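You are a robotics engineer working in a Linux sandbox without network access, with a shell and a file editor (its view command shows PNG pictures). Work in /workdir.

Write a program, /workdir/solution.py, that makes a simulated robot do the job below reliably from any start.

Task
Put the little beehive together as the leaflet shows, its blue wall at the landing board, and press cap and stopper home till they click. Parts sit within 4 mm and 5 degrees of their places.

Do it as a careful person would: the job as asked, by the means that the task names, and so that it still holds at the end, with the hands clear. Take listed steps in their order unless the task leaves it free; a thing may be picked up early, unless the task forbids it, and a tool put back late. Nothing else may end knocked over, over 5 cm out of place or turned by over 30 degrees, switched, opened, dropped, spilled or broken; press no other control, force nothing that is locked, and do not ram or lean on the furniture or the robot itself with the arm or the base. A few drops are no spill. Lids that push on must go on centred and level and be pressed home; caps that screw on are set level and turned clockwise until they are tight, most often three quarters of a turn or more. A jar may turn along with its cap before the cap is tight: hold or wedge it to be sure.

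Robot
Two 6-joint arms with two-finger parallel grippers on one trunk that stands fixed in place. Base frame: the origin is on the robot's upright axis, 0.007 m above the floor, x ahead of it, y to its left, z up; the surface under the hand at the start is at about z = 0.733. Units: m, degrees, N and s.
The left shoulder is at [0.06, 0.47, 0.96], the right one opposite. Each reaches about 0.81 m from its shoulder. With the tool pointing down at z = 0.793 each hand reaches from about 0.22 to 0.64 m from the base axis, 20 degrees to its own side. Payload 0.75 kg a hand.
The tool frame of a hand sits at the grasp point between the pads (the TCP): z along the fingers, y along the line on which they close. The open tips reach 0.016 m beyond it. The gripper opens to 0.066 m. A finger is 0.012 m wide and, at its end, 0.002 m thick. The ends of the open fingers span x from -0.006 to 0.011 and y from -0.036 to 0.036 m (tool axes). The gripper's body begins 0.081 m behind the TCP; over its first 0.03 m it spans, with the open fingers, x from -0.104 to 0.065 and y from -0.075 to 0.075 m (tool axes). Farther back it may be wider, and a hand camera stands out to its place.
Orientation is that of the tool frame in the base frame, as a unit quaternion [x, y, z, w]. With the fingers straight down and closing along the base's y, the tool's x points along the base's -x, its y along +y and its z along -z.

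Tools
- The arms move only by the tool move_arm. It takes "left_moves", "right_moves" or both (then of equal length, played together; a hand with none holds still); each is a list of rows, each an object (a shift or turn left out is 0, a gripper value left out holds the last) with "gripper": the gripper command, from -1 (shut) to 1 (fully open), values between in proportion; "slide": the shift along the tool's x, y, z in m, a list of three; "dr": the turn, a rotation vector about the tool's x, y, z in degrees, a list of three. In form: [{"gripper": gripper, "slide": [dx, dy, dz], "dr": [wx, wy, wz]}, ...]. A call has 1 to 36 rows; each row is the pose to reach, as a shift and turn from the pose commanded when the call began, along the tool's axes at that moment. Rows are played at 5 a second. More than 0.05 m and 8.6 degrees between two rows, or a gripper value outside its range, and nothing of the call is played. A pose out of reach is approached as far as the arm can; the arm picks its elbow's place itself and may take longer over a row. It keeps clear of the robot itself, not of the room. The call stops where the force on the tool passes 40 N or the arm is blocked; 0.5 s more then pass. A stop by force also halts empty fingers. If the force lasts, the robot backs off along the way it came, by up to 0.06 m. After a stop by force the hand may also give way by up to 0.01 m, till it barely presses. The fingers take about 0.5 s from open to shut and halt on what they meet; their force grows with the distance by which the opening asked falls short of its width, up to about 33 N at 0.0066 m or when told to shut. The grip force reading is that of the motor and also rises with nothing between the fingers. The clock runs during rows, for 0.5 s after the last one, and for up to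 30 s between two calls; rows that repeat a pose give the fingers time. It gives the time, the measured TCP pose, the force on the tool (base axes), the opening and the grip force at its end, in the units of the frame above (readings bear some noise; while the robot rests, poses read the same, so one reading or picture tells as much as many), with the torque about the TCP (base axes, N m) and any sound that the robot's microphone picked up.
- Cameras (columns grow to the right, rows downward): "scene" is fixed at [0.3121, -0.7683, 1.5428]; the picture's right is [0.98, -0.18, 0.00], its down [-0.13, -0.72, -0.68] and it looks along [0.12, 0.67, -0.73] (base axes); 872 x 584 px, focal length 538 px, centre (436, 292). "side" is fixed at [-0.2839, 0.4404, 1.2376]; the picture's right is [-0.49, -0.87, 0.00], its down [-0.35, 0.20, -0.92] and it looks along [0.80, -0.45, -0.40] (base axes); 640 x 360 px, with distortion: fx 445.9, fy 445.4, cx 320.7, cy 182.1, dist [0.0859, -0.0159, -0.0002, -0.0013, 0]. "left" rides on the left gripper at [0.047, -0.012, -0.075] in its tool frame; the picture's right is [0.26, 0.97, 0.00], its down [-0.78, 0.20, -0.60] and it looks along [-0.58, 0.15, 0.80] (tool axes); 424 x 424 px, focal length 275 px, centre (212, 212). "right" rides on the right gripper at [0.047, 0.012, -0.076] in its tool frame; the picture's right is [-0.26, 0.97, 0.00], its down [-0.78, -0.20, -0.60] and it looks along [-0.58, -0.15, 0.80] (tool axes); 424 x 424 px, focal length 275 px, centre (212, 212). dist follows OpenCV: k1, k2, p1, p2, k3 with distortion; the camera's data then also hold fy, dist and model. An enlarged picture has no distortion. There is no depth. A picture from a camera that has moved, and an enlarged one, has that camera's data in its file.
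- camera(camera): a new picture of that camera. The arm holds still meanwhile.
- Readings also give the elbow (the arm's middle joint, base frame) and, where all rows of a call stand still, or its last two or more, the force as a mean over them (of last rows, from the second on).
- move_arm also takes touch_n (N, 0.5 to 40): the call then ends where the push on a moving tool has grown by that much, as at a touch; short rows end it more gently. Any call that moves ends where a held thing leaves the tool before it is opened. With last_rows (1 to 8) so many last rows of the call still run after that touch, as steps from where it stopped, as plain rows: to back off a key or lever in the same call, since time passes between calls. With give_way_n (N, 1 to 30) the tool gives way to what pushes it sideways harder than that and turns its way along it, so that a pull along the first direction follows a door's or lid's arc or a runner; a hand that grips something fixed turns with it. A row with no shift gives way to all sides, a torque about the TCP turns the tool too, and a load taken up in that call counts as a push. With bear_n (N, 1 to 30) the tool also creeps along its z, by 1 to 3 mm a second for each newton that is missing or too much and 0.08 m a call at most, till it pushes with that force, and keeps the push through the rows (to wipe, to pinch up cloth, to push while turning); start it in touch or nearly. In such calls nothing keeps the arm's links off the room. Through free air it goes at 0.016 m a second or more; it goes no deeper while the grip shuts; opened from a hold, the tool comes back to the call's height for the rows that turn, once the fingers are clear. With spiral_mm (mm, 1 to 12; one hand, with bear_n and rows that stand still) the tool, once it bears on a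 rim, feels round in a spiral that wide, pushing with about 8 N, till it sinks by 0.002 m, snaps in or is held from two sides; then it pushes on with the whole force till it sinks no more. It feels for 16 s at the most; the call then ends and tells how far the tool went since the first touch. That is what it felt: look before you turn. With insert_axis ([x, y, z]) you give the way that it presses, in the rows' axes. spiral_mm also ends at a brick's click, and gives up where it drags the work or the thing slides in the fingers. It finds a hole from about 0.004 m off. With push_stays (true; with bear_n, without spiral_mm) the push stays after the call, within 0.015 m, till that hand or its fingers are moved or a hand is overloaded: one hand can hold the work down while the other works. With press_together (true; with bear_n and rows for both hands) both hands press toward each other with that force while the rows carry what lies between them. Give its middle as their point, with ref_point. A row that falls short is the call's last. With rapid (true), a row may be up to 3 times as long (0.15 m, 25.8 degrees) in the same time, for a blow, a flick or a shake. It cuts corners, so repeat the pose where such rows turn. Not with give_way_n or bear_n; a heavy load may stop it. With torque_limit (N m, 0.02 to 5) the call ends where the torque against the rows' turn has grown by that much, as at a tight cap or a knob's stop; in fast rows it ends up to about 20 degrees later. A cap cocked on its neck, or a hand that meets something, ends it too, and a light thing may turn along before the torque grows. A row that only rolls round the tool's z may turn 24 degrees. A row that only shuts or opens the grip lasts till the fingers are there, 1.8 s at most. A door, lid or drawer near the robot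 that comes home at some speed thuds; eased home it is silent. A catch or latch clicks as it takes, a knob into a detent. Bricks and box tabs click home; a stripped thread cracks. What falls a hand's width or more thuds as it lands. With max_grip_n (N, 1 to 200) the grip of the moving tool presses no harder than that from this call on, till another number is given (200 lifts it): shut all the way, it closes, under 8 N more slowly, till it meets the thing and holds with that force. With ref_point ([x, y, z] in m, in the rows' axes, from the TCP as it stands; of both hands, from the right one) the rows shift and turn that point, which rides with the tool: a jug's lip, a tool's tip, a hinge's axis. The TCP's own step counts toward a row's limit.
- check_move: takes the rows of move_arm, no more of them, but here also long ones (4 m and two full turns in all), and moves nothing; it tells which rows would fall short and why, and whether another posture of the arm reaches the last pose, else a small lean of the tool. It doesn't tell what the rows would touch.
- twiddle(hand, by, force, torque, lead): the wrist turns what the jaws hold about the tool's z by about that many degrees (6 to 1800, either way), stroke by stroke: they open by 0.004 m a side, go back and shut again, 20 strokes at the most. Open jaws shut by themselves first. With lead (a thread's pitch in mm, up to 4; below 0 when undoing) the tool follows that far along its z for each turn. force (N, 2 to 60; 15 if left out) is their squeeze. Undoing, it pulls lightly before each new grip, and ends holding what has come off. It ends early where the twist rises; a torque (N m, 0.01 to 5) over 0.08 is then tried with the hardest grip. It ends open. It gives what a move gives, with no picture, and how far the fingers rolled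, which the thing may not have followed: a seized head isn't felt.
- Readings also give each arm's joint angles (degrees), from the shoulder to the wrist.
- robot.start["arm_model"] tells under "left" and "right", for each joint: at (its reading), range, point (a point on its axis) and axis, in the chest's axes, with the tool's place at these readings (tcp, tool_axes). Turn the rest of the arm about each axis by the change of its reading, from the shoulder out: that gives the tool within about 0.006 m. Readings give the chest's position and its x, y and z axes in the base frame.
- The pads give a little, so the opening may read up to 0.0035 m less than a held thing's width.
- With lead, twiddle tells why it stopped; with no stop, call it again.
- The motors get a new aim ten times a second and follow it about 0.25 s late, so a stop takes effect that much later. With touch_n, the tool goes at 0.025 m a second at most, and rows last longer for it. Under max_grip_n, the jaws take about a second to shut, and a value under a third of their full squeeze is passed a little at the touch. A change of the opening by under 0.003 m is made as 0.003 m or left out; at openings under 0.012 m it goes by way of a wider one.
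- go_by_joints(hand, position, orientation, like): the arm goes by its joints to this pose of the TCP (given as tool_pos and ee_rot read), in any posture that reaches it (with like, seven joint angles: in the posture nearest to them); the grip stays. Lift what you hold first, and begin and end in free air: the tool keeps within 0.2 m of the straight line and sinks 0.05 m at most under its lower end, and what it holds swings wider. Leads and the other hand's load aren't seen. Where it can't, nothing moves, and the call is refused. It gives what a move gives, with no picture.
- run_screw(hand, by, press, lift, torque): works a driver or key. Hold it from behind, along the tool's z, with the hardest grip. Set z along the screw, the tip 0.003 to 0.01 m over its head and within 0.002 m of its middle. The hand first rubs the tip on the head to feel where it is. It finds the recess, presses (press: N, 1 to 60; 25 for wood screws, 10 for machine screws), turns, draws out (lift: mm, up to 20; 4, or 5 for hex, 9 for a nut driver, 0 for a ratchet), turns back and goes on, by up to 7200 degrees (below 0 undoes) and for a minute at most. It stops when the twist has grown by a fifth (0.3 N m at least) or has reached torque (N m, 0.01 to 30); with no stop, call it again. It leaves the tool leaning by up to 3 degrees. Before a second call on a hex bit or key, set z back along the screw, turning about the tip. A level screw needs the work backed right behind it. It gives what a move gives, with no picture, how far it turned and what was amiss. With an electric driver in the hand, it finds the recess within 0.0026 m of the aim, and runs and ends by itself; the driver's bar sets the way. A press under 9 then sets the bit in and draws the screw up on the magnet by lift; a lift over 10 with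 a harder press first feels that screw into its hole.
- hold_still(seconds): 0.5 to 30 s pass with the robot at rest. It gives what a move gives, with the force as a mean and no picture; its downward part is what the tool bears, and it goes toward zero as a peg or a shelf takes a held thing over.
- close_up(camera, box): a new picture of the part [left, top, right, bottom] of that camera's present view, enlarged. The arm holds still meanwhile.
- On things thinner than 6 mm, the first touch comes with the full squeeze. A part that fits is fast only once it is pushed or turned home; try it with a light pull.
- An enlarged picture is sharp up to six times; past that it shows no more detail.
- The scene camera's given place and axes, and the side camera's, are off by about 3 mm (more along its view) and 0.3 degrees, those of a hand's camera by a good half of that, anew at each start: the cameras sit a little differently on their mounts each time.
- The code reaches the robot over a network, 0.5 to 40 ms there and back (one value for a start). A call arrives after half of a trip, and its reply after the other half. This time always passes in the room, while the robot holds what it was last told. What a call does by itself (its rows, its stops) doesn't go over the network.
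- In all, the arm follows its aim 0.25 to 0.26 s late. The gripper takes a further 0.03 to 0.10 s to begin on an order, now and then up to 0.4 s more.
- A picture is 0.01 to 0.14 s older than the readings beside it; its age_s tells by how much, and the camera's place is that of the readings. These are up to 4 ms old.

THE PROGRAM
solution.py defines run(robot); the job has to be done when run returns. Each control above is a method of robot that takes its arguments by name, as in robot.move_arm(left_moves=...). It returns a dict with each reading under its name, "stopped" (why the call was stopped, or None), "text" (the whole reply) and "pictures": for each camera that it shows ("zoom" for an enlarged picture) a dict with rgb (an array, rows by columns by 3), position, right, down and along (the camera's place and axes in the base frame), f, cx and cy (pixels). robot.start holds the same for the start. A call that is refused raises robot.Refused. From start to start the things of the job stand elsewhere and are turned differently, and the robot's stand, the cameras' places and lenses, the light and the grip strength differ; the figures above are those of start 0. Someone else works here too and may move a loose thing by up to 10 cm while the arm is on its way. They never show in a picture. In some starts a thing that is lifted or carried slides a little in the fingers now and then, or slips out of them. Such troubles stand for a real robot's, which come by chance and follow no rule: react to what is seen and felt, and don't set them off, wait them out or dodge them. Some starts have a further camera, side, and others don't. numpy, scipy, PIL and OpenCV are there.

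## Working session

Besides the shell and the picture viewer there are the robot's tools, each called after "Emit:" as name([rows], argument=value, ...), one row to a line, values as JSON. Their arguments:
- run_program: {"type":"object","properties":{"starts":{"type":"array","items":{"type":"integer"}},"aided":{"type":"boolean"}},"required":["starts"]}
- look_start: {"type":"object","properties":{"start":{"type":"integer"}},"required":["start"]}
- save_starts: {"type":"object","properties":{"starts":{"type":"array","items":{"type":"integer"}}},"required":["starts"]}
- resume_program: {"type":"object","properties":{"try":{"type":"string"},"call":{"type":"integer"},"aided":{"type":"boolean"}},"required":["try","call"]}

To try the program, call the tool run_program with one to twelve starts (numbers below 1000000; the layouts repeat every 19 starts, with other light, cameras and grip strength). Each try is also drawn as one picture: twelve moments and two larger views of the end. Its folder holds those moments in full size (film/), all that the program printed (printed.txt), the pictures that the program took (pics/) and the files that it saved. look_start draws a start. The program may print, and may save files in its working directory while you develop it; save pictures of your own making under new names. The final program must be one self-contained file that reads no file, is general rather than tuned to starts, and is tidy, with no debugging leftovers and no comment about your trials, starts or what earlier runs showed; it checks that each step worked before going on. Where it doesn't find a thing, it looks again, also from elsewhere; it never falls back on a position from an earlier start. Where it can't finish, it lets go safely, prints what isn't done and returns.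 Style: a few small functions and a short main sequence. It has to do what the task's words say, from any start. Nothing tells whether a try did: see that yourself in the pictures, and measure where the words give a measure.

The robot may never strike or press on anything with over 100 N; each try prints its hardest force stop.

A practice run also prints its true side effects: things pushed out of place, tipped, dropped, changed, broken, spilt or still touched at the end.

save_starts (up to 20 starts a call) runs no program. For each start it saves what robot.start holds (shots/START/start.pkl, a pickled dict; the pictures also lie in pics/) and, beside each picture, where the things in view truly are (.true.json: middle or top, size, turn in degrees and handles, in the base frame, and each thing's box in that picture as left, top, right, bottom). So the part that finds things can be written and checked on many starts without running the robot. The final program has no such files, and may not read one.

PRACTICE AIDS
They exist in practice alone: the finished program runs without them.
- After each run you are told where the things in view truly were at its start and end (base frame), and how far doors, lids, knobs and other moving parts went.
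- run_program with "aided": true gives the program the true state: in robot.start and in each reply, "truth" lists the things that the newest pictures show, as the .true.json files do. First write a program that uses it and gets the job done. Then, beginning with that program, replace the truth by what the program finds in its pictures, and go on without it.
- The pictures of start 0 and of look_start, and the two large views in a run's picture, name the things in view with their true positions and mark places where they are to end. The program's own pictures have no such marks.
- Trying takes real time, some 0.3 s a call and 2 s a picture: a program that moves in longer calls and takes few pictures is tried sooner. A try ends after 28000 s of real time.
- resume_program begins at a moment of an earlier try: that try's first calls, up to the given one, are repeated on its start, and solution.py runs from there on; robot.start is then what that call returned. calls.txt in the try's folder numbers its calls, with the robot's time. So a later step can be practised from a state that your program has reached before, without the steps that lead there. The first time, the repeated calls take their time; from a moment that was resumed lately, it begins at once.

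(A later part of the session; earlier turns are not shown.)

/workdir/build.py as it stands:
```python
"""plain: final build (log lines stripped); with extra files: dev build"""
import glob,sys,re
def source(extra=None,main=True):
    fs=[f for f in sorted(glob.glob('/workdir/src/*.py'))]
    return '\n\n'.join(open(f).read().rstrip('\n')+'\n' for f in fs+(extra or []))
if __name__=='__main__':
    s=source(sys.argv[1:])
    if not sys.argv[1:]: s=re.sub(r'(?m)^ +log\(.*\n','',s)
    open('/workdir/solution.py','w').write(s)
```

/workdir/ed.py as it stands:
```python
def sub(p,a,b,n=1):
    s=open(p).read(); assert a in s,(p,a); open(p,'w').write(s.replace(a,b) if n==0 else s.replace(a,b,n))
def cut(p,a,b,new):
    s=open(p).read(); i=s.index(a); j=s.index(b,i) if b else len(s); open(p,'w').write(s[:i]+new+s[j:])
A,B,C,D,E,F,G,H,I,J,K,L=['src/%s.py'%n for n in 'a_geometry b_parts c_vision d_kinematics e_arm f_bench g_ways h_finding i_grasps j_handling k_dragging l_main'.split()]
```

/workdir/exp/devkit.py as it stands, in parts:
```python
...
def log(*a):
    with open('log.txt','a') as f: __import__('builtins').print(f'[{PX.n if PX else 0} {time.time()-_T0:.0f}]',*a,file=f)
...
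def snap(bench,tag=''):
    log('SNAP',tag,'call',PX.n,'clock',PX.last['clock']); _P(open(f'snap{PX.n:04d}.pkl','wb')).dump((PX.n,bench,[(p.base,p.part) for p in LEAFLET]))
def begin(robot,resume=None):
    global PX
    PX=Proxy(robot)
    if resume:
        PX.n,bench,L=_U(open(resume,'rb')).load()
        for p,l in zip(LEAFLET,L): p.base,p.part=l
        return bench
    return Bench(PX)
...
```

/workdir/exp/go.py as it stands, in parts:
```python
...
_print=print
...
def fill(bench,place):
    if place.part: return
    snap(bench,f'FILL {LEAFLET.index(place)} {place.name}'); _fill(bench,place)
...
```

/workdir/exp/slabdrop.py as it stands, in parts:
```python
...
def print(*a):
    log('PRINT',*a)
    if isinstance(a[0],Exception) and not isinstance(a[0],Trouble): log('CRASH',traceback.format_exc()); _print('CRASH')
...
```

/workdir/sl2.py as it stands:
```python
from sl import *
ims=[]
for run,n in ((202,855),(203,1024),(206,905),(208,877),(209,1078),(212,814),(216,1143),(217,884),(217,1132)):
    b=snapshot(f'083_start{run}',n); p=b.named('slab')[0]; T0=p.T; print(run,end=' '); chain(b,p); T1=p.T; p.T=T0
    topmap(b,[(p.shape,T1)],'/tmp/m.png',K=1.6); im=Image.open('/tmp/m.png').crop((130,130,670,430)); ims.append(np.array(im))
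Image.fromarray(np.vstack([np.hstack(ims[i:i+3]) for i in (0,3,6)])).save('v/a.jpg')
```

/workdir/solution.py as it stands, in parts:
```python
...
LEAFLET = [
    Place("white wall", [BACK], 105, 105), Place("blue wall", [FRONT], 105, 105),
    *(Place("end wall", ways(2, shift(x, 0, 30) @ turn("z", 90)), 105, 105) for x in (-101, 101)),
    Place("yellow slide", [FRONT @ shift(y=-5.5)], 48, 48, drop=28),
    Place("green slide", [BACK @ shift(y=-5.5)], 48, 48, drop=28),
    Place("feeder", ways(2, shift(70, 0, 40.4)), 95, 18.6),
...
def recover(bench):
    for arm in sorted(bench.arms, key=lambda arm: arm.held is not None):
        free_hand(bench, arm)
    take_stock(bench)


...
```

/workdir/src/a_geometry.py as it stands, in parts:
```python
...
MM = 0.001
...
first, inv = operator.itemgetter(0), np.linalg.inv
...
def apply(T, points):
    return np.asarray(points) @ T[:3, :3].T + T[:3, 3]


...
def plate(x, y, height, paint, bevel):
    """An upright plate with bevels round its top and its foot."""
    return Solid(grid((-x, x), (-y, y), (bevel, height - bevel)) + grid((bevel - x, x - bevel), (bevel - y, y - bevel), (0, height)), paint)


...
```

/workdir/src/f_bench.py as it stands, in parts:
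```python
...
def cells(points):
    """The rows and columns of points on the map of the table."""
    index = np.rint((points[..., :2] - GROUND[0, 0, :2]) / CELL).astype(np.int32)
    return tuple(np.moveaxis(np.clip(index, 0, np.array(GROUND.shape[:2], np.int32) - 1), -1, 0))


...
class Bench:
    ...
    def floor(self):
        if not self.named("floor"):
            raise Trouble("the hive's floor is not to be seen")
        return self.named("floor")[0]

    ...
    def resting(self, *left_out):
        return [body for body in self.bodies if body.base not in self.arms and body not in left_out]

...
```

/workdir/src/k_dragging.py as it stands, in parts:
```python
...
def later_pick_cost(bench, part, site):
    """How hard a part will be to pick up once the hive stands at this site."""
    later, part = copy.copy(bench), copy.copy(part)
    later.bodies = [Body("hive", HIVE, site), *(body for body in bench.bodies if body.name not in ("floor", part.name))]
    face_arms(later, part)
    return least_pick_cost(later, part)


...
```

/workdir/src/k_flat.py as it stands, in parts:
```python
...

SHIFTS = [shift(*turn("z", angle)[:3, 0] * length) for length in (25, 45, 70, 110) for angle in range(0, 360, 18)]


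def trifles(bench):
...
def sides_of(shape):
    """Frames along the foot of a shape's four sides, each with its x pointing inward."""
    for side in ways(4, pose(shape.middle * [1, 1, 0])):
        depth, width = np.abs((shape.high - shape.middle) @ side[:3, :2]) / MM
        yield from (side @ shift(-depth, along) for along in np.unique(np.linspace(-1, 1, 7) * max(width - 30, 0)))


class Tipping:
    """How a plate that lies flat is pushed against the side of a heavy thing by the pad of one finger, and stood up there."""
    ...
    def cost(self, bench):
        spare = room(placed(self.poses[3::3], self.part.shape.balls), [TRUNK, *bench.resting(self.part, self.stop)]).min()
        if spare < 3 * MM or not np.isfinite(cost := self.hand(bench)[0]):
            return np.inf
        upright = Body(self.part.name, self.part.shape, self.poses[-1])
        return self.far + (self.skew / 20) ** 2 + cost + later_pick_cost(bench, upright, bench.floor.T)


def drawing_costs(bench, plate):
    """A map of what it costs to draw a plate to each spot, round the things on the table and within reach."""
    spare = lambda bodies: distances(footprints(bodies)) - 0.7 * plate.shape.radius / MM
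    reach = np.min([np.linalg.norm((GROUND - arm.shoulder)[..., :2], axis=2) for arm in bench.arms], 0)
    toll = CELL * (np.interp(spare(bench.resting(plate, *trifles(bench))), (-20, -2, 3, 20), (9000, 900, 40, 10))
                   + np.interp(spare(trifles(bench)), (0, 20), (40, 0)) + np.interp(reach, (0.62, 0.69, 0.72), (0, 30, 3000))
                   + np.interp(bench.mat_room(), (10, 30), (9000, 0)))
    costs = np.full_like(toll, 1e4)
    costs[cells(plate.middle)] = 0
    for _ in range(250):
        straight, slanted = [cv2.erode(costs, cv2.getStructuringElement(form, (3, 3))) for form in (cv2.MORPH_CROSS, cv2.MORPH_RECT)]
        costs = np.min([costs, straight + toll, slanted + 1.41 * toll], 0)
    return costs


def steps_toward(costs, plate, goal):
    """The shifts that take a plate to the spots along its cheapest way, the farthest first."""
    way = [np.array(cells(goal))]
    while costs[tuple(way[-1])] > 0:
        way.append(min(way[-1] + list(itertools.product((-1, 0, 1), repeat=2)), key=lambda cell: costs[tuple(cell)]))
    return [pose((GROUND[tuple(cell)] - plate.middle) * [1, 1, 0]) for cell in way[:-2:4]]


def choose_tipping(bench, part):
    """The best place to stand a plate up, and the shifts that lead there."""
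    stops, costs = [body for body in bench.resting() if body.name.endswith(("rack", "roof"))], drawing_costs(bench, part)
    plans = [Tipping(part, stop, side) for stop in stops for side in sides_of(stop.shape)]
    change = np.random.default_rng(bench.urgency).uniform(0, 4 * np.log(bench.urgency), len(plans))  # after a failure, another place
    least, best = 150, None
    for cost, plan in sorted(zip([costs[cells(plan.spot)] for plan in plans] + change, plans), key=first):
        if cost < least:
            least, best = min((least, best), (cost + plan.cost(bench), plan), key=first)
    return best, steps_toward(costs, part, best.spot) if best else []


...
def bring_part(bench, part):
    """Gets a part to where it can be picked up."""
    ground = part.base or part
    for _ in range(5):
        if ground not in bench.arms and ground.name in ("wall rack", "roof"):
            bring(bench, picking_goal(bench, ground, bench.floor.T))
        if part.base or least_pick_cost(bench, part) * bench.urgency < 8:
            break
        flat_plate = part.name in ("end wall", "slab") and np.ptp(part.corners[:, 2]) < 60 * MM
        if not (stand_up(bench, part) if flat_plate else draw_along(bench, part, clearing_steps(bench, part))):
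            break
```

View /workdir/v/a.jpg

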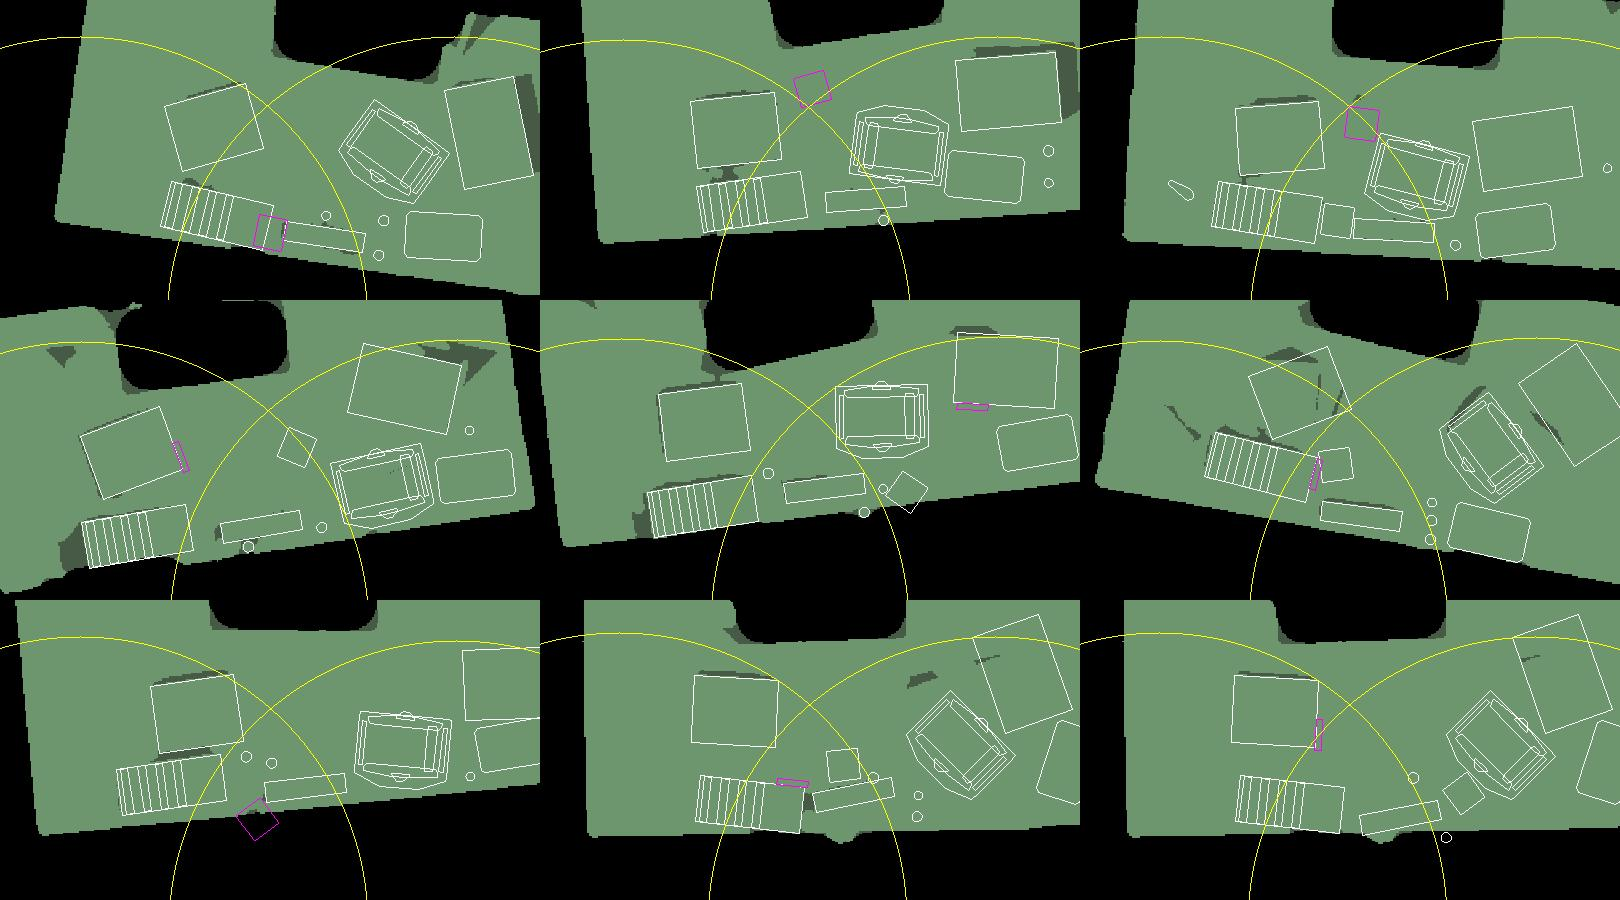

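```bash
cd /workdir && export OMP_NUM_THREADS=1 OPENBLAS_NUM_THREADS=1 && cat > /tmp/e.py <<'E'
from ed import *
f='src/k_flat.py'
sub(f,'''    stops, costs = [body for body in bench.resting() if body.name.endswith(("rack", "roof"))], drawing_costs(bench, part)
    plans = [Tipping(part, stop, side) for stop in stops for side in sides_of(stop.shape)]
''','''    plans = [Tipping(part, stop, side) for stop in bench.resting() if stop.name in STOPS[part.name] for side in sides_of(stop.shape)]
    costs = drawing_costs(bench, part)
''')
sub(f,'''for angle in range(0, 360, 18)]
''','''for angle in range(0, 360, 18)]
STOPS = {"end wall": ("wall rack", "frame rack", "roof"), "slab": ("wall rack", "frame rack")}  # heavy enough to tip each plate against
''')
sub(f,'part.name in ("end wall", "slab") and','part.name in STOPS and')
sub(f,'''    costs[cells(plate.middle)] = 0
''','''    costs[cells(plate.middle)] = -20 * toll[cells(plate.middle)]  # a bad spot may be left, though not entered
''')
sub(f,'''    way = [np.array(cells(goal))]
    while costs[tuple(way[-1])] > 0:''','''    way = [np.array(cells(goal))]
    while costs[tuple(way[-1])] > costs.min():''')
E
PYTHONPATH=$PYTHONPATH:/workdir python3 /tmp/e.py && timeout 570 python3 sl2.py; cat exp/res.py exp/go.py; sed -n 1,200p exp/devkit.py | cut -c1-220
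```

```text
202 [290.6  -2.8] draw 130, tipped at frame rack by right [ 0.3 -0.3 -0.9] cost 4.1, pick 0.0 cpu 1
203 [650.4  -8.6] NOPLAN cpu 0
206 [320.2  29.1] NOPLAN cpu 0
208 [504.3 -69.1] draw 229, tipped at wall rack by left [ 0.2 -0.5 -0.9] cost 5.2, pick 0.3 cpu 2
209 [ 392.8 -244.1] NOPLAN cpu 0
212 [459.5  32.9] draw 36, tipped at frame rack by left [ 0.3 -0.4 -0.9] cost 4.7, pick 0.0 cpu 1
216 [323.6  28.5] aside cage True, aside stopper True, draw 45, draw 46, draw 33, tipped at frame rack by right [ 0.4 -0.3 -0.9] cost 5.3, pick 0.0 cpu 3
217 [460.  -85.9] draw 122, tipped at frame rack by left [ 0.1  0.6 -0.8] cost 6.6, pick 0.0 cpu 1
217 [ 389.5 -286.8] draw 165, draw 197, tipped at frame rack by left [ 0.1  0.6 -0.8] cost 6.2, pick 0.0 cpu 2
RES='/workdir/runs/069_start201/snap1792.pkl'
RES=None
UPTO=17
_run,_Bench,_fill,_survey=run,Bench,fill,survey
_wrap('set_aside',lambda b,p,*s:(p.name,)); _wrap('recover',lambda b:()); _wrap('touch_top',lambda b,a,p,t,*r:(p.name,t[:,2]))
_print=print
def print(*a):
    log('PRINT',*a); _print(str(a[0])[:90])
    if isinstance(a[0],Exception) and not isinstance(a[0],Trouble): log('CRASH',traceback.format_exc()); _print('CRASH')
def fill(bench,place):
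    if place.part: return
    snap(bench,f'FILL {LEAFLET.index(place)} {place.name}'); _fill(bench,place)
def run(robot):
    bench=begin(robot,RES)
    try:
        if RES or persist(bench,survey):
            for place in LEAFLET[:UPTO]:
                if not persist(bench,fill,place): break
        snap(bench,'TIDY')
        for step in (empty_hands,put_rack_back,stand_back): persist(bench,step)
        snap(bench,'END')
        print('missing %s'%[p.name for p in LEAFLET if not p.part][:3])
    except Exception: log('CRASH',traceback.format_exc()); snap(bench,'crash'); raise
import pickle,time,os,sys,traceback
np.set_printoptions(precision=1,suppress=True,linewidth=220)
SC=np.array([1e3]*3+[1/DEG]*3)
_T0=time.time()
def log(*a):
    with open('log.txt','a') as f: __import__('builtins').print(f'[{PX.n if PX else 0} {time.time()-_T0:.0f}]',*a,file=f)
PX=None
class Proxy:
    def __init__(s,r,n=0): s.r=r; s.start=r.start; s.Refused=r.Refused; s.n=n; s.last=r.start
    def __getattr__(s,k):
        if k.startswith('__'): raise AttributeError(k)
        def f(**kw):
            s.n+=1; o=getattr(s.r,k)(**kw)
            if 'clock' in o: s.last=o
            extra=[l for l in o['text'].split('\n') if l and 'joints allow' not in l and not l.startswith(('clock','left_','right_','chest','stops so far'))]
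            if extra and (k not in('camera','close_up') or 'heard' in o['text']): log(k,extra)
            return o
        return f
NAMES={'hive floor':'floor','blue front wall':'blue wall','white back wall':'white wall','end wall':'end wall','yellow entrance slide':'yellow slide','green vent slide':'green slide','comb frame':'frame','black feeder':'
def from_truth(bench,TT):
    B=[]
    for t in TT:
        n=NAMES[t['name']]; S=SHAPES[n]
        B.append(Body(n,S,pose(t['centre'])@turn('z',t['yaw'])@turn('x',-90 if t['tilt']==90 else t['tilt'])@pose(-S.middle)))
    g=lambda n:[b for b in B if b.name==n][0]
    wr=Body('wall rack',SHAPES['wall rack'],g('blue wall').T@shift(z=-6)); fr=Body('frame rack',SHAPES['frame rack'],g('slab').T@shift(z=-6))
    bench.table.T=shift(z=g('floor').T[2,3]/MM)
    for b in B:
        if 'wall' in b.name: b.base=wr
        if b.name in('frame','slab','feeder') and b.T[2,3]>bench.table.T[2,3]+0.003: b.base=fr
    bench.bodies=B+[wr,fr]
def overlay(view,bodies,others=(),k=1,spacing=4):
    im=cv2.resize(view.rgb,None,fx=k,fy=k,interpolation=cv2.INTER_CUBIC)
    px=visible_edges(view,bodies,others,spacing)[1]
    for p in (px+0.5)*k-0.5: cv2.circle(im,(int(p[0]*16),int(p[1]*16)),8,(255,0,255),-1,cv2.LINE_AA,4)
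    return im
_shoot,_look=Bench.shoot,Bench.look
SHOTS=[]
def shoot_(s,*a,**k):
    v=_shoot(s,*a,**k); SHOTS.append(v); return v
def slim(v): return dict(rgb=cv2.imencode('.png',v.rgb)[1],T=v.T,f=v.f,c=v.centre,cast=v.cast)
def look_(s,part,*a,**k):
    SHOTS.clear(); b4={o:o.T for o in s.arms}; P={b:b.T for b in s.bodies}; t=time.process_time()
    sup=_look(s,part,*a,**k)
    log('look',part.name,'%.2f/%d'%sup[part],'moved',offset(P[part],part.T)*SC,*[f'{o.side} {offset(b4[o],o.T)*SC}' for o in s.arms if np.abs(offset(b4[o],o.T)*SC).max()>0.5],len(SHOTS),'views','all %.2f'%(sum(a*n for a,
    rb=[b for arm in s.arms for b in arm.bodies()]
    pickle.dump(dict(views=[slim(v) for v in SHOTS],bodies=[(b.name,b.T,P[b]) for b in s.bodies],part=s.bodies.index(part),robot=[(b.name,b.T) for b in rb],truth=PX.last.get('truth')),open(f'look{PX.n:04d}.pkl','wb'))
    return sup
Bench.shoot,Bench.look=shoot_,look_
_settle=Arm.settle
def settle_(s,T,*a,**k):
    n=PX.n; r=_settle(s,T,*a,**k); log('settle',s.side,PX.n-n,'calls miss %.2f'%r,offset(s.T,T)*SC); return r
Arm.settle=settle_
class _P(pickle.Pickler):
    def persistent_id(s,o):
        if isinstance(o,Proxy): return 'robot'
        if isinstance(o,Shape): return next((k for k,v in {**SHAPES,'TABLE':TABLE}.items() if v is o))
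        if isinstance(o,type) and globals().get(o.__name__) is o: return 'class '+o.__name__
class _U(pickle.Unpickler):
    def persistent_load(s,k): return PX if k=='robot' else globals()[k[6:]] if k.startswith('class ') else {**SHAPES,'TABLE':TABLE}[k]
def snap(bench,tag=''):
    log('SNAP',tag,'call',PX.n,'clock',PX.last['clock']); _P(open(f'snap{PX.n:04d}.pkl','wb')).dump((PX.n,bench,[(p.base,p.part) for p in LEAFLET]))
def begin(robot,resume=None):
    global PX
    PX=Proxy(robot)
    if resume:
        PX.n,bench,L=_U(open(resume,'rb')).load()
        for p,l in zip(LEAFLET,L): p.base,p.part=l
        return bench
    return Bench(PX)
def state(arm,tag,T=None): log(tag,arm.side,'gap %.1f'%arm.gap,'F',arm.force,'grip',PX.last[arm.side+'_grasp_force'],'' if T is None else offset(arm.T,T)*SC)
_find=Search.go_on
def find(s,owner,view):
    t=time.process_time(); m=_find(s,owner,view); b=s.body
    log('find',b.name,owner.side,m,'%.2f'%s.merit,b.middle*1e3,'%.0f'%heading(b.T),'tilt %.0f'%(np.arccos(np.clip(b.T[2,2],-1,1))/DEG),'cpu %.1f'%(time.process_time()-t)); return m
Search.go_on=find
_glance=Bench.glance
def dump(s,P=None,part=0):
    rb=[b for arm in s.arms for b in arm.bodies()]
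    pickle.dump(dict(views=[slim(v) for v in SHOTS],bodies=[(b.name,b.T,(P or {}).get(b,b.T)) for b in s.bodies],part=part,robot=[(b.name,b.T) for b in rb],truth=PX.last.get('truth')),open(f'look{PX.n:04d}.pkl','wb'))
def glance_(s,o):
    SHOTS.clear(); b4=getattr(o,'T',None); v=_glance(s,o)
    log('glance',o.side,'' if b4 is None else offset(b4,o.T)*SC); dump(s); return v
Bench.glance=glance_
def _wrap(name,fmt):
    f=globals()[name]
    def g(*a,**k):
        log(name.upper(),*fmt(*a,**k)); return f(*a,**k)
    globals()[name]=g
def _gd(G): return f'at {apply(G,PINCH*MM)*1e3} z {G[:3,2]} y {G[:3,1]}'
_wrap('pinch',lambda b,arm,part,k,lean=0:(arm.side,part.name,'lean %d'%lean,_gd(G:=grasps_of(part.name).askew(lean)[k]),grasps_of(part.name).spans(lean)[k],'q',backward(arm.shoulder,part.T@G)/DEG))
_wrap('seize',lambda arm,part,at:(arm.side,'gap %.1f'%arm.gap))
_wrap('set_in',lambda b,arm,pl:(arm.side,pl.name,_gd(arm.hold)))
def lay_truth(bench):
    from_truth(bench,PX.start['truth']); F=pickle.load(open('/workdir/v/floors.pkl','rb')); n=min(F,key=lambda k:np.linalg.norm(F[k]-bench.named('floor')[0].middle))
    for k,T in pickle.load(open('/workdir/v/lay.pkl','rb'))[n].items(): bench.bodies.append(Body(k,SHAPES[k],T))
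_follow=Arm.follow
def follow_(s,postures,gap=None,free=True):
    d=dict(side=s.side,q0=s.q.copy(),aim0=s.aim,postures=np.array(postures),bands=s.friction.bands.copy(),free=free,held=s.held and s.held.name,sh=s.shoulder)
    r=_follow(s,postures,gap,free)
    d.update(n=PX.n,q1=s.q.copy(),aim=s.aim,ja=PX.last.get(s.side+'_joint angles'),F=s.force)
    with open('follow.pkl','ab') as f: pickle.dump(d,f)
    return r
Arm.follow=follow_
```

```bash
cd /workdir && export OMP_NUM_THREADS=1 OPENBLAS_NUM_THREADS=1 && cat > exp/slabres.py <<'E'
CASES={208:877,217:884,202:855,216:1143}
def run(robot):
    clock=lambda s,n:float(re.search(r'SNAP STAND call %d clock ([\d.]+)'%n,open(f'/workdir/runs/083_start{s}/log.txt').read())[1])
    s,n=min(CASES.items(),key=lambda c:abs(clock(*c)-robot.start['clock']))
    bench=begin(robot,f'/workdir/runs/083_start{s}/snap{n:04d}.pkl'); log('case',s,robot.start['clock'])
    for attempt in range(3):
        try:
            if attempt: recover(bench)
            fill(bench,LEAFLET[7]); _print(s,'fitted'); break
        except Trouble as t: print(t)
    snap(bench,'END')
E
python3 build.py exp/devkit.py exp/go.py exp/slabdrop.py exp/slabres.py && python3 -m pyflakes solution.py | head; for s in 208:877 217:884 202:855 216:1143; do grep "SNAP STAND call ${s#*:} " runs/083_start${s%:*}/log.txt; done
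```

```text
[877 1339] SNAP STAND call 877 clock 775.4
[884 1319] SNAP STAND call 884 clock 793.0
[855 1279] SNAP STAND call 855 clock 758.1
[1143 1668] SNAP STAND call 1143 clock 951.4
python3.13: No module named pyflakes
```

Emit:
resume_program(try="083_start217", call=884, aided=true)

```text
start 217: the program ran to its end; ended at 929 s after 132 calls; force stops 0; side effects: none; picture: runs/084_start217/film.png
truly, at the start (base frame, m): hive floor middle [0.577, -0.105, 0.798], turned -95.0 degrees; blue front wall middle [0.609, 0.183, 0.789], turned -93.0 degrees; white back wall middle [0.659, 0.18, 0.789], turned -93.0 degrees; end wall middle [0.563, 0.185, 0.789], turned -93.0 degrees; end wall middle [0.521, 0.187, 0.789], turned -93.0 degrees; yellow entrance slide middle [0.339, -0.209, 0.734], turned -158.0 degrees; green vent slide middle [0.304, -0.082, 0.734], turned -117.0 degrees; comb frame middle [0.37, 0.258, 0.779], turned -96.0 degrees; comb frame middle [0.365, 0.214, 0.779], turned -96.0 degrees; comb frame middle [0.36, 0.17, 0.779], turned -96.0 degrees; comb frame middle [0.356, 0.126, 0.779], turned -96.0 degrees; black feeder middle [0.35, 0.08, 0.779], turned -96.0 degrees; sugar slab middle [0.345, 0.034, 0.774], turned -96.0 degrees; crown board middle [0.376, -0.407, 0.742], turned -79.0 degrees; queen cage middle [0.424, -0.162, 0.765], turned -70.0 degrees; hive roof middle [0.603, -0.395, 0.764], turned -70.0 degrees
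truly, at the end (base frame, m): hive floor middle [0.497, -0.371, 0.798], turned -135.0 degrees; blue front wall middle [0.463, -0.336, 0.813], turned -135.0 degrees; white back wall middle [0.551, -0.425, 0.813], turned 45.0 degrees; end wall middle [0.578, -0.309, 0.813], turned 135.0 degrees; end wall middle [0.436, -0.452, 0.813], turned -45.0 degrees; yellow entrance slide middle [0.452, -0.326, 0.8], turned -136.0 degrees; green vent slide middle [0.561, -0.435, 0.8], turned 45.0 degrees; comb frame middle [0.366, 0.26, 0.779], turned -102.0 degrees; comb frame middle [0.357, 0.217, 0.779], turned -102.0 degrees; comb frame middle [0.348, 0.174, 0.779], turned -102.0 degrees; comb frame middle [0.339, 0.131, 0.779], turned -102.0 degrees; black feeder middle [0.458, -0.431, 0.813], turned 45.0 degrees; sugar slab middle [0.456, -0.431, 0.812], turned -135.0 degrees; crown board middle [0.465, -0.65, 0.742], turned -18.0 degrees; queen cage middle [0.424, -0.162, 0.765], turned -70.0 degrees; hive roof middle [0.686, -0.534, 0.764], turned 20.0 degrees
217 fitted
```

```bash
cd /workdir; grep -E "case|slab at|DREW|TIPPED|PRINT" runs/084_start217/log.txt | cut -c1-150
```

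```text
[884 563] case 217 794.6
[884 563]    slab at [460.  -85.9 736.6] tilt 0 [([0.457, -0.086, 0.738], 90)]
[908 593]    DREW True 11 [  4.  121.9] went [  8.4 121.   -1.6]
[908 593]    slab at [468.4  35.1 735.1] tilt 0 [([0.465, 0.034, 0.738], 90)]
[928 615]    TIPPED 4 frame rack [-1.1  2.3 -0.   0.1 -0.1 -2. ] lean [ 0.1 -0.6 -0.8] x [ 0.3  0.8 -0.6]
[928 615]    slab at [444.1  38.8 735.2] tilt 0 [([0.44, 0.037, 0.738], 90)]
[958 646]    TIPPED 22 frame rack [-19.8   6.6   0.1   0.    0.   -4.8] lean [ 0.2  0.5 -0.9] x [-0.3  0.9  0.4]
[982 663] SET_IN right slab at [-0.1 -0.2 66.9] z [-0.  -0.3 -1. ] y [ 1. -0. -0.]
```

Emit:
resume_program(try="083_start202", call=855, aided=true)

```text
start 202: the program ran to its end; ended at 1201 s after 360 calls; force stops 0; side effects: none; picture: runs/085_start202/film.png
truly, at the start (base frame, m): hive floor middle [0.524, -0.162, 0.8], turned -85.0 degrees; blue front wall middle [0.576, 0.139, 0.791], turned -74.0 degrees; white back wall middle [0.624, 0.152, 0.791], turned -74.0 degrees; end wall middle [0.531, 0.126, 0.791], turned -74.0 degrees; end wall middle [0.491, 0.114, 0.791], turned -74.0 degrees; yellow entrance slide middle [0.496, -0.353, 0.736], turned -59.0 degrees; green vent slide middle [0.379, -0.085, 0.736], turned -67.0 degrees; comb frame middle [0.362, 0.234, 0.781], turned -103.0 degrees; comb frame middle [0.352, 0.191, 0.781], turned -103.0 degrees; comb frame middle [0.342, 0.148, 0.781], turned -103.0 degrees; comb frame middle [0.332, 0.106, 0.781], turned -103.0 degrees; black feeder middle [0.322, 0.06, 0.781], turned -103.0 degrees; sugar slab middle [0.311, 0.015, 0.777], turned -103.0 degrees; crown board middle [0.287, -0.439, 0.744], turned -93.0 degrees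; queen cage middle [0.325, -0.29, 0.768], turned 40.0 degrees; hive roof middle [0.546, -0.553, 0.767], turned 12.0 degrees
truly, at the end (base frame, m): hive floor middle [0.487, -0.309, 0.8], turned -125.0 degrees; blue front wall middle [0.447, -0.28, 0.815], turned -125.0 degrees; white back wall middle [0.549, -0.353, 0.815], turned 55.0 degrees; end wall middle [0.556, -0.234, 0.815], turned 145.0 degrees; end wall middle [0.44, -0.399, 0.815], turned -35.0 degrees; yellow entrance slide middle [0.435, -0.272, 0.803], turned -125.0 degrees; green vent slide middle [0.561, -0.361, 0.803], turned 55.0 degrees; comb frame middle [0.352, 0.242, 0.781], turned -123.0 degrees; comb frame middle [0.328, 0.205, 0.781], turned -123.0 degrees; comb frame middle [0.304, 0.168, 0.781], turned -123.0 degrees; comb frame middle [0.28, 0.131, 0.781], turned -123.0 degrees; black feeder middle [0.459, -0.374, 0.815], turned -125.0 degrees; sugar slab middle [0.316, 0.012, 0.74], turned -34.0 degrees; crown board middle [0.287, -0.439, 0.744], turned -93.0 degrees; queen cage middle [0.325, -0.29, 0.768], turned 40.0 degrees; hive roof middle [0.546, -0.553, 0.767], turned 12.0 degrees
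```

Emit:
resume_program(try="083_start208", call=877, aided=true)

```text
start 208: the program ran to its end; ended at 934 s after 134 calls; force stops 0; side effects: none; picture: runs/086_start208/film.png
truly, at the start (base frame, m): hive floor middle [0.506, 0.016, 0.8], turned -80.0 degrees; blue front wall middle [0.51, 0.35, 0.791], turned -70.0 degrees; white back wall middle [0.557, 0.367, 0.791], turned -70.0 degrees; end wall middle [0.467, 0.334, 0.791], turned -70.0 degrees; end wall middle [0.428, 0.319, 0.791], turned -70.0 degrees; yellow entrance slide middle [0.257, 0.109, 0.752], turned 30.0 degrees; green vent slide middle [0.326, 0.144, 0.736], turned 43.0 degrees; comb frame middle [0.265, 0.439, 0.781], turned -80.0 degrees; comb frame middle [0.273, 0.396, 0.781], turned -80.0 degrees; comb frame middle [0.28, 0.353, 0.781], turned -80.0 degrees; comb frame middle [0.288, 0.309, 0.781], turned -80.0 degrees; black feeder middle [0.295, 0.263, 0.781], turned -80.0 degrees; sugar slab middle [0.303, 0.218, 0.777], turned -80.0 degrees; crown board middle [0.376, -0.302, 0.744], turned -68.0 degrees; queen cage middle [0.257, 0.053, 0.768], turned -132.0 degrees; hive roof middle [0.65, -0.338, 0.767], turned -103.0 degrees
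truly, at the end (base frame, m): hive floor middle [0.401, -0.285, 0.8], turned -78.0 degrees; blue front wall middle [0.352, -0.295, 0.815], turned -78.0 degrees; white back wall middle [0.475, -0.268, 0.815], turned 102.0 degrees; end wall middle [0.392, -0.183, 0.815], turned 12.0 degrees; end wall middle [0.435, -0.381, 0.815], turned -168.0 degrees; yellow entrance slide middle [0.338, -0.299, 0.803], turned -78.0 degrees; green vent slide middle [0.489, -0.265, 0.803], turned 102.0 degrees; comb frame middle [0.265, 0.439, 0.781], turned -80.0 degrees; comb frame middle [0.273, 0.396, 0.781], turned -80.0 degrees; comb frame middle [0.28, 0.353, 0.781], turned -80.0 degrees; comb frame middle [0.288, 0.309, 0.781], turned -80.0 degrees; black feeder middle [0.43, -0.35, 0.815], turned 102.0 degrees; sugar slab middle [0.429, -0.349, 0.815], turned 102.0 degrees; crown board middle [0.43, -0.516, 0.744], turned -83.0 degrees; queen cage middle [0.257, 0.053, 0.768], turned -132.0 degrees; hive roof middle [0.65, -0.338, 0.767], turned -103.0 degrees
208 fitted
```

Emit:
resume_program(try="083_start216", call=1143, aided=true)

```text
start 216: the program ran to its end; ended at 1236 s after 271 calls; force stops 0; side effects: none; picture: runs/087_start216/film.png
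truly, at the start (base frame, m): hive floor middle [0.607, -0.083, 0.803], turned -87.0 degrees; blue front wall middle [0.604, 0.178, 0.794], turned -82.0 degrees; white back wall middle [0.653, 0.185, 0.794], turned -82.0 degrees; end wall middle [0.558, 0.172, 0.794], turned -82.0 degrees; end wall middle [0.517, 0.166, 0.794], turned -82.0 degrees; yellow entrance slide middle [0.383, 0.046, 0.738], turned -63.0 degrees; green vent slide middle [0.509, -0.2, 0.751], turned -143.0 degrees; comb frame middle [0.392, 0.35, 0.784], turned -82.0 degrees; comb frame middle [0.399, 0.306, 0.784], turned -82.0 degrees; comb frame middle [0.405, 0.263, 0.784], turned -82.0 degrees; comb frame middle [0.411, 0.219, 0.784], turned -82.0 degrees; black feeder middle [0.418, 0.173, 0.784], turned -82.0 degrees; sugar slab middle [0.425, 0.127, 0.779], turned -82.0 degrees; crown board middle [0.458, -0.413, 0.747], turned -80.0 degrees; queen cage middle [0.469, -0.102, 0.77], turned -143.0 degrees; hive roof middle [0.668, -0.403, 0.769], turned -75.0 degrees
truly, at the end (base frame, m): hive floor middle [0.491, -0.338, 0.803], turned -95.0 degrees; blue front wall middle [0.442, -0.333, 0.818], turned -95.0 degrees; white back wall middle [0.567, -0.344, 0.818], turned 85.0 degrees; end wall middle [0.515, -0.238, 0.818], turned -5.0 degrees; end wall middle [0.495, -0.439, 0.818], turned -5.0 degrees; yellow entrance slide middle [0.427, -0.332, 0.805], turned -95.0 degrees; green vent slide middle [0.582, -0.346, 0.805], turned 85.0 degrees; comb frame middle [0.391, 0.356, 0.784], turned -82.0 degrees; comb frame middle [0.397, 0.313, 0.784], turned -82.0 degrees; comb frame middle [0.404, 0.269, 0.784], turned -82.0 degrees; comb frame middle [0.41, 0.226, 0.784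], turned -82.0 degrees; black feeder middle [0.499, -0.408, 0.818], turned -95.0 degrees; sugar slab middle [0.499, -0.408, 0.817], turned -95.0 degrees; crown board middle [0.509, -0.62, 0.747], turned -80.0 degrees; queen cage middle [0.637, -0.123, 0.77], turned -157.0 degrees; hive roof middle [0.662, -0.617, 0.769], turned -88.0 degrees
216 fitted
```

```bash
cd /workdir; for r in 085_start202 086_start208 087_start216; do grep -E "case|slab at|DREW|TIPPED|PRINT|SET_ASIDE" runs/$r/log.txt | cut -c1-150; done
```

```text
[855 592] case 202 760.5
[855 592]    slab at [290.6  -2.8 761.4] tilt 29 [([0.295, -0.008, 0.757], 61)]
[876 620]    DREW True 7 [129.4  -9.2] went [110.3 -19.6 -17.4]
[876 620]    slab at [400.9 -22.3 744. ] tilt 1 [([0.405, -0.028, 0.74], 90)]
[897 642]    DREW True 6 [15.1 30.3] went [18.1 35.  -0.1]
[897 643]    slab at [418.9  12.6 743.9] tilt 0 [([0.423, 0.007, 0.74], 90)]
[924 675]    TIPPED 22 frame rack [ 13.5  -3.2 -30.4  23.   87.6  -3.6] lean [ 0.2 -0.5 -0.9] x [-0.3 -0.9  0.4]
[924 675]    slab at [391.3  18.6 744.1] tilt 1 [([0.395, 0.014, 0.74], 90)]
[946 704]    TIPPED 22 frame rack [ 16.5  -4.9 -30.7  28.1  85.7  -2.9] lean [ 0.3 -0.3 -0.9] x [ 0.3  0.9 -0.2]
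[946 704]    slab at [379.4  22.1 743.8] tilt 1 [([0.382, 0.017, 0.74], 90)]
[965 727]    TIPPED 22 frame rack [ 17.5  -5.5 -31.1  33.1  84.1  -2.2] lean [ 0.3 -0.3 -0.9] x [ 0.3  0.9 -0.2]
[969 730] PRINT the slab is out of reach
[978 749]    slab at [368.4  26.6 743.3] tilt 0 [([0.371, 0.022, 0.74], 90)]
[997 780]    TIPPED 22 frame rack [ 19.   -9.2 -31.   36.7  82.7  -2. ] lean [ 0.3 -0.2 -0.9] x [ 0.1  1.  -0.2]
[997 780]    slab at [359.5  29.1 743.6] tilt 1 [([0.362, 0.025, 0.74], 90)]
[1019 801]    DREW True 4 [20.5  6.9] went [22.   4.6 -0.4]
[1019 801]    slab at [381.5  33.7 743.1] tilt 0 [([0.385, 0.029, 0.74], 90)]
[1040 827]    TIPPED 22 frame rack [ 19.2  -9.7 -31.1  38.9  81.6  -0.6] lean [ 0.3 -0.3 -0.9] x [ 0.3  0.9 -0.2]
[1040 827]    slab at [362.7  41.8 743.5] tilt 0 [([0.366, 0.037, 0.74], 90)]
[1066 854]    DREW True 2 [17.3 -9.8] went [ 18.1 -11.    0.1]
[1066 854]    slab at [380.8  30.7 743.6] tilt 0 [([0.384, 0.026, 0.74], 90)]
[1086 881]    TIPPED 22 frame rack [ 19.9  -9.9 -30.3  41.   80.8  -2. ] lean [ 0.3 -0.2 -0.9] x [ 0.1  1.  -0.2]
[1090 883] PRINT the slab is out of reach
[1099 903]    slab at [354.1  42.5 743.3] tilt 0 [([0.357, 0.038, 0.74], 90)]
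[1123 937]    DREW True 6 [-10.1 -34.5] went [ -6.9 -36.    0.1]
[1123 937]    slab at [347.3   6.5 743.4] tilt 0 [([0.35, 0.002, 0.74], 90)]
[1146 961]    TIPPED 22 frame rack [ 22.7 -13.1 -31.   42.9  78.9  -1.1] lean [ 0.3 -0.1 -0.9] x [-0.1  1.  -0.2]
[1146 961]    slab at [332.8  13.2 743.6] tilt 0 [([0.336, 0.009, 0.74], 90)]
[1166 985]    TIPPED 22 frame rack [ 17.7  -9.9 -31.   45.6  78.1  -2. ] lean [ 0.3  0.1 -1. ] x [-0.2  1.  -0. ]
[1166 985]    slab at [324.5  17.8 743.5] tilt 0 [([0.327, 0.013, 0.74], 90)]
[1189 1010]    DREW True 2 [ 11.5 -13.8] went [ 12.5 -15.7  -0. ]
[1189 1011]    slab at [337.    2.1 743.4] tilt 1 [([0.34, -0.003, 0.74], 90)]
[1211 1035]    TIPPED 22 frame rack [ 18.9 -11.  -30.9  48.5  75.8  -1.7] lean [ 0.3 -0.2 -0.9] x [ 0.1  1.  -0.2]
[1215 1036] PRINT the slab is out of reach
[877 648] case 208 776.9
[877 649]    slab at [504.3 -69.1 742.7] tilt 0 [([0.506, -0.069, 0.74], 90)]
[901 688]    DREW True 17 [ -0.3 229.1] went [ -1.9 234.4  -1.1]
[901 688]    slab at [502.4 165.3 741.7] tilt 0 [([0.504, 0.165, 0.74], 90)]
[920 712]    TIPPED 4 wall rack [13.4 11.7  0.1  0.3 -0.  -2.6] lean [ 0.2 -0.5 -0.9] x [ 0.3  0.9 -0.4]
[920 712]    slab at [507.8 203.9 741.7] tilt 0 [([0.508, 0.205, 0.74], 90)]
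[939 741]    TIPPED 22 wall rack [-5.   9.6  0.1 -0.2 -0.1 -1.6] lean [ 0.3 -0.3 -0.9] x [ 0.3  0.9 -0.2]
[977 798] SET_IN right slab at [ 0.   1.2 66.8] z [ 0.  0. -1.] y [-1.  0.  0.]
[1143 855] case 216 953.2
[1143 855]    slab at [323.6  28.5 746.7] tilt 0 [([0.321, 0.023, 0.743], 90)]
[1143 856] SET_ASIDE cage
[1177 889] SET_ASIDE stopper
[1186 898] PRINT the stopper is not where it was
[1200 922]    slab at [323.6  27.5 746.4] tilt 0 [([0.321, 0.023, 0.743], 90)]
[1225 957]    DREW True 3 [52.4 24.5] went [52.4 21.8 -0.1]
[1225 957]    slab at [376.   49.3 746.3] tilt 0 [([0.374, 0.044, 0.743], 90)]
[1248 986]    DREW True 3 [40.  10.7] went [34.4  7.3 -0.2]
[1248 986]    slab at [410.4  56.6 746.2] tilt 0 [([0.408, 0.052, 0.743], 90)]
[1271 1015]    DREW True 5 [29.6  3.4] went [26.9 -2.2  0.2]
[1271 1015]    slab at [437.3  54.4 746.3] tilt 0 [([0.436, 0.05, 0.743], 90)]
[1292 1037]    DREW True 4 [26.7  5.6] went [25.6  1.5 -0.1]
[1292 1038]    slab at [462.9  55.9 746.2] tilt 0 [([0.461, 0.051, 0.743], 90)]
[1317 1067]    TIPPED 4 frame rack [-0.6  0.6 -0.3 -0.  -0.1  0.3] lean [ 0.4 -0.3 -0.8] x [-0.   0.9 -0.4]
[1321 1070] PRINT the slab is out of reach
[1327 1083]    slab at [459.   81.1 746.4] tilt 1 [([0.457, 0.076, 0.743], 90)]
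[1346 1115]    TIPPED 22 frame rack [-2.4  4.5 -0.3  0.  -0.  -0.3] lean [ 0.2 -0.5 -0.9] x [ 0.3  0.9 -0.4]
[1383 1161] SET_IN right slab at [ 0.  -0.2 67.2] z [ 0. -0. -1.] y [ 1. -0.  0.]
```

```bash
cd /workdir && export OMP_NUM_THREADS=1 OPENBLAS_NUM_THREADS=1 && cat > /tmp/e.py <<'E'
from ed import *
f='src/k_flat.py'
sub(f,'''        return self.far + (self.skew / 20) ** 2 + cost + later_pick_cost(bench, upright, bench.floor.T)''',
'''        lever = apply(inv(self.side), self.stop.shape.middle)[1] / MM  # a stop that is pushed near its end swings away
        return self.far + (self.skew / 20) ** 2 + (lever / 60) ** 4 + cost + later_pick_cost(bench, upright, bench.floor.T)''')
E
PYTHONPATH=$PYTHONPATH:/workdir python3 /tmp/e.py && timeout 200 python3 sl2.py; timeout 350 python3 sl.py $(cat v/slabs.txt) | cut -c1-150
```

```text
202 [290.6  -2.8] draw 130, draw 52, tipped at frame rack by right [ 0.2 -0.5 -0.9] cost 5.1, pick 0.0 cpu 2
203 [650.4  -8.6] NOPLAN cpu 0
206 [320.2  29.1] NOPLAN cpu 0
208 [504.3 -69.1] draw 229, tipped at wall rack by left [ 0.2 -0.5 -0.9] cost 5.2, pick 0.3 cpu 2
209 [ 392.8 -244.1] NOPLAN cpu 0
212 [459.5  32.9] draw 36, tipped at frame rack by left [ 0.3 -0.4 -0.9] cost 4.7, pick 0.0 cpu 1
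216 [323.6  28.5] aside cage True, aside stopper True, draw 45, draw 46, draw 33, tipped at frame rack by right [ 0.4 -0.3 -0.9] cost 5.3, pick 0.0 cpu 3
217 [460.  -85.9] draw 135, tipped at wall rack by right [ 0.6 -0.3 -0.7] cost 8.2, pick 0.1 cpu 1
217 [ 389.5 -286.8] draw 165, draw 179, tipped at wall rack by right [ 0.5 -0.3 -0.8] cost 6.4, pick 0.3 cpu 2
198 [486.7 -15.5] draw 118, tipped at wall rack by right [ 0.5 -0.5 -0.7] cost 7.6, pick 0.8 cpu 1
198 [ 681.8 -273.5] draw 289, draw 73, tipped at wall rack by right [ 0.5 -0.5 -0.7] cost 7.1, pick 0.8 cpu 1
198 [ 580.9 -214.6] draw 236, draw 32, tipped at frame rack by right [ 0.  -0.8 -0.6] cost 8.1, pick 0.0 cpu 1
185 [ 514.2 -116.8] draw 113, tipped at frame rack by right [ 0.5 -0.2 -0.8] cost 6.1, pick 0.4 cpu 1
185 [ 660.6 -203.2] aside cage True, draw 209, tipped at wall rack by left [ 0.2 -0.6 -0.7] cost 7.8, pick 0.6 cpu 1
185 [ 536.6 -105.7] draw 107, tipped at frame rack by right [ 0.6 -0.2 -0.8] cost 6.2, pick 0.4 cpu 1
192 [ 409.4 -221.2] aside cage True, draw 75, draw 34, tipped at frame rack by right [ 0.3 -0.1 -1. ] cost 4.3, pick 0.0 cpu 2
192 [ 394.8 -269.2] aside cage True, draw 136, draw 38, tipped at frame rack by right [ 0.3 -0.1 -1. ] cost 3.8, pick 0.0 cpu 2
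192 [ 416.1 -177.6] aside cage True, draw 27, draw 34, tipped at frame rack by right [ 0.3 -0.1 -1. ] cost 4.0, pick 0.0 cpu 2
195 [451.3  15. ] NOPLAN cpu 0
195 [579.4  45.6] NOPLAN cpu 0
195 [ 622.1 -172.9] NOPLAN cpu 0
199 [ 516.7 -144.5] draw 149, tipped at wall rack by left [ 0.3 -0.3 -0.9] cost 5.8, pick 0.1 cpu 1
199 [ 455.2 -155.7] draw 135, tipped at wall rack by right [ 0.4  0.2 -0.9] cost 6.1, pick 0.2 cpu 1
199 [ 467.7 -209.8] draw 182, tipped at wall rack by right [ 0.3  0.1 -0.9] cost 5.7, pick 0.4 cpu 1
200 [468.  -68.6] NOPLAN cpu 0
200 [482.2 -70.7] NOPLAN cpu 0
200 [508.8 -57.2] draw 37, draw 40, NOPLAN cpu 1
201 [ 390.8 -133. ] aside cap True, draw 17, draw 113, tipped at wall rack by right [ 0.3  0.3 -0.9] cost 5.6, pick 0.3 cpu 3
201 [ 547.  -239.6] draw 29, tipped at wall rack by right [ 0.4 -0.  -0.9] cost 4.8, pick 0.1 cpu 1
201 [ 455.1 -130.2] draw 19, draw 62, draw 65, tipped at wall rack by right [ 0.4  0.2 -0.9] cost 5.4, pick 0.1 cpu 3
```

```bash
cd /workdir && timeout 560 ./mk 2 5 | cut -c1-160; python3 build.py; cp -r src old/src_ctx22a; cp solution.py old/final_088.py; grep -n "log(\|SC\b\|pickle\|open(" solution.py | grep -v "np.log" | head; python3 -c "import ast;ast.parse(open('solution.py').read());print('ok')"; wc -l solution.py
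```

```text
missing []
missing []
194:COLOURS = {  # brightness against the mat, log(red / green), log(blue / green), and their spreads
ok
2943 solution.py
```

```bash
cd /workdir; cmp solution.py old/final_088.py && echo same
```

```text
same
```

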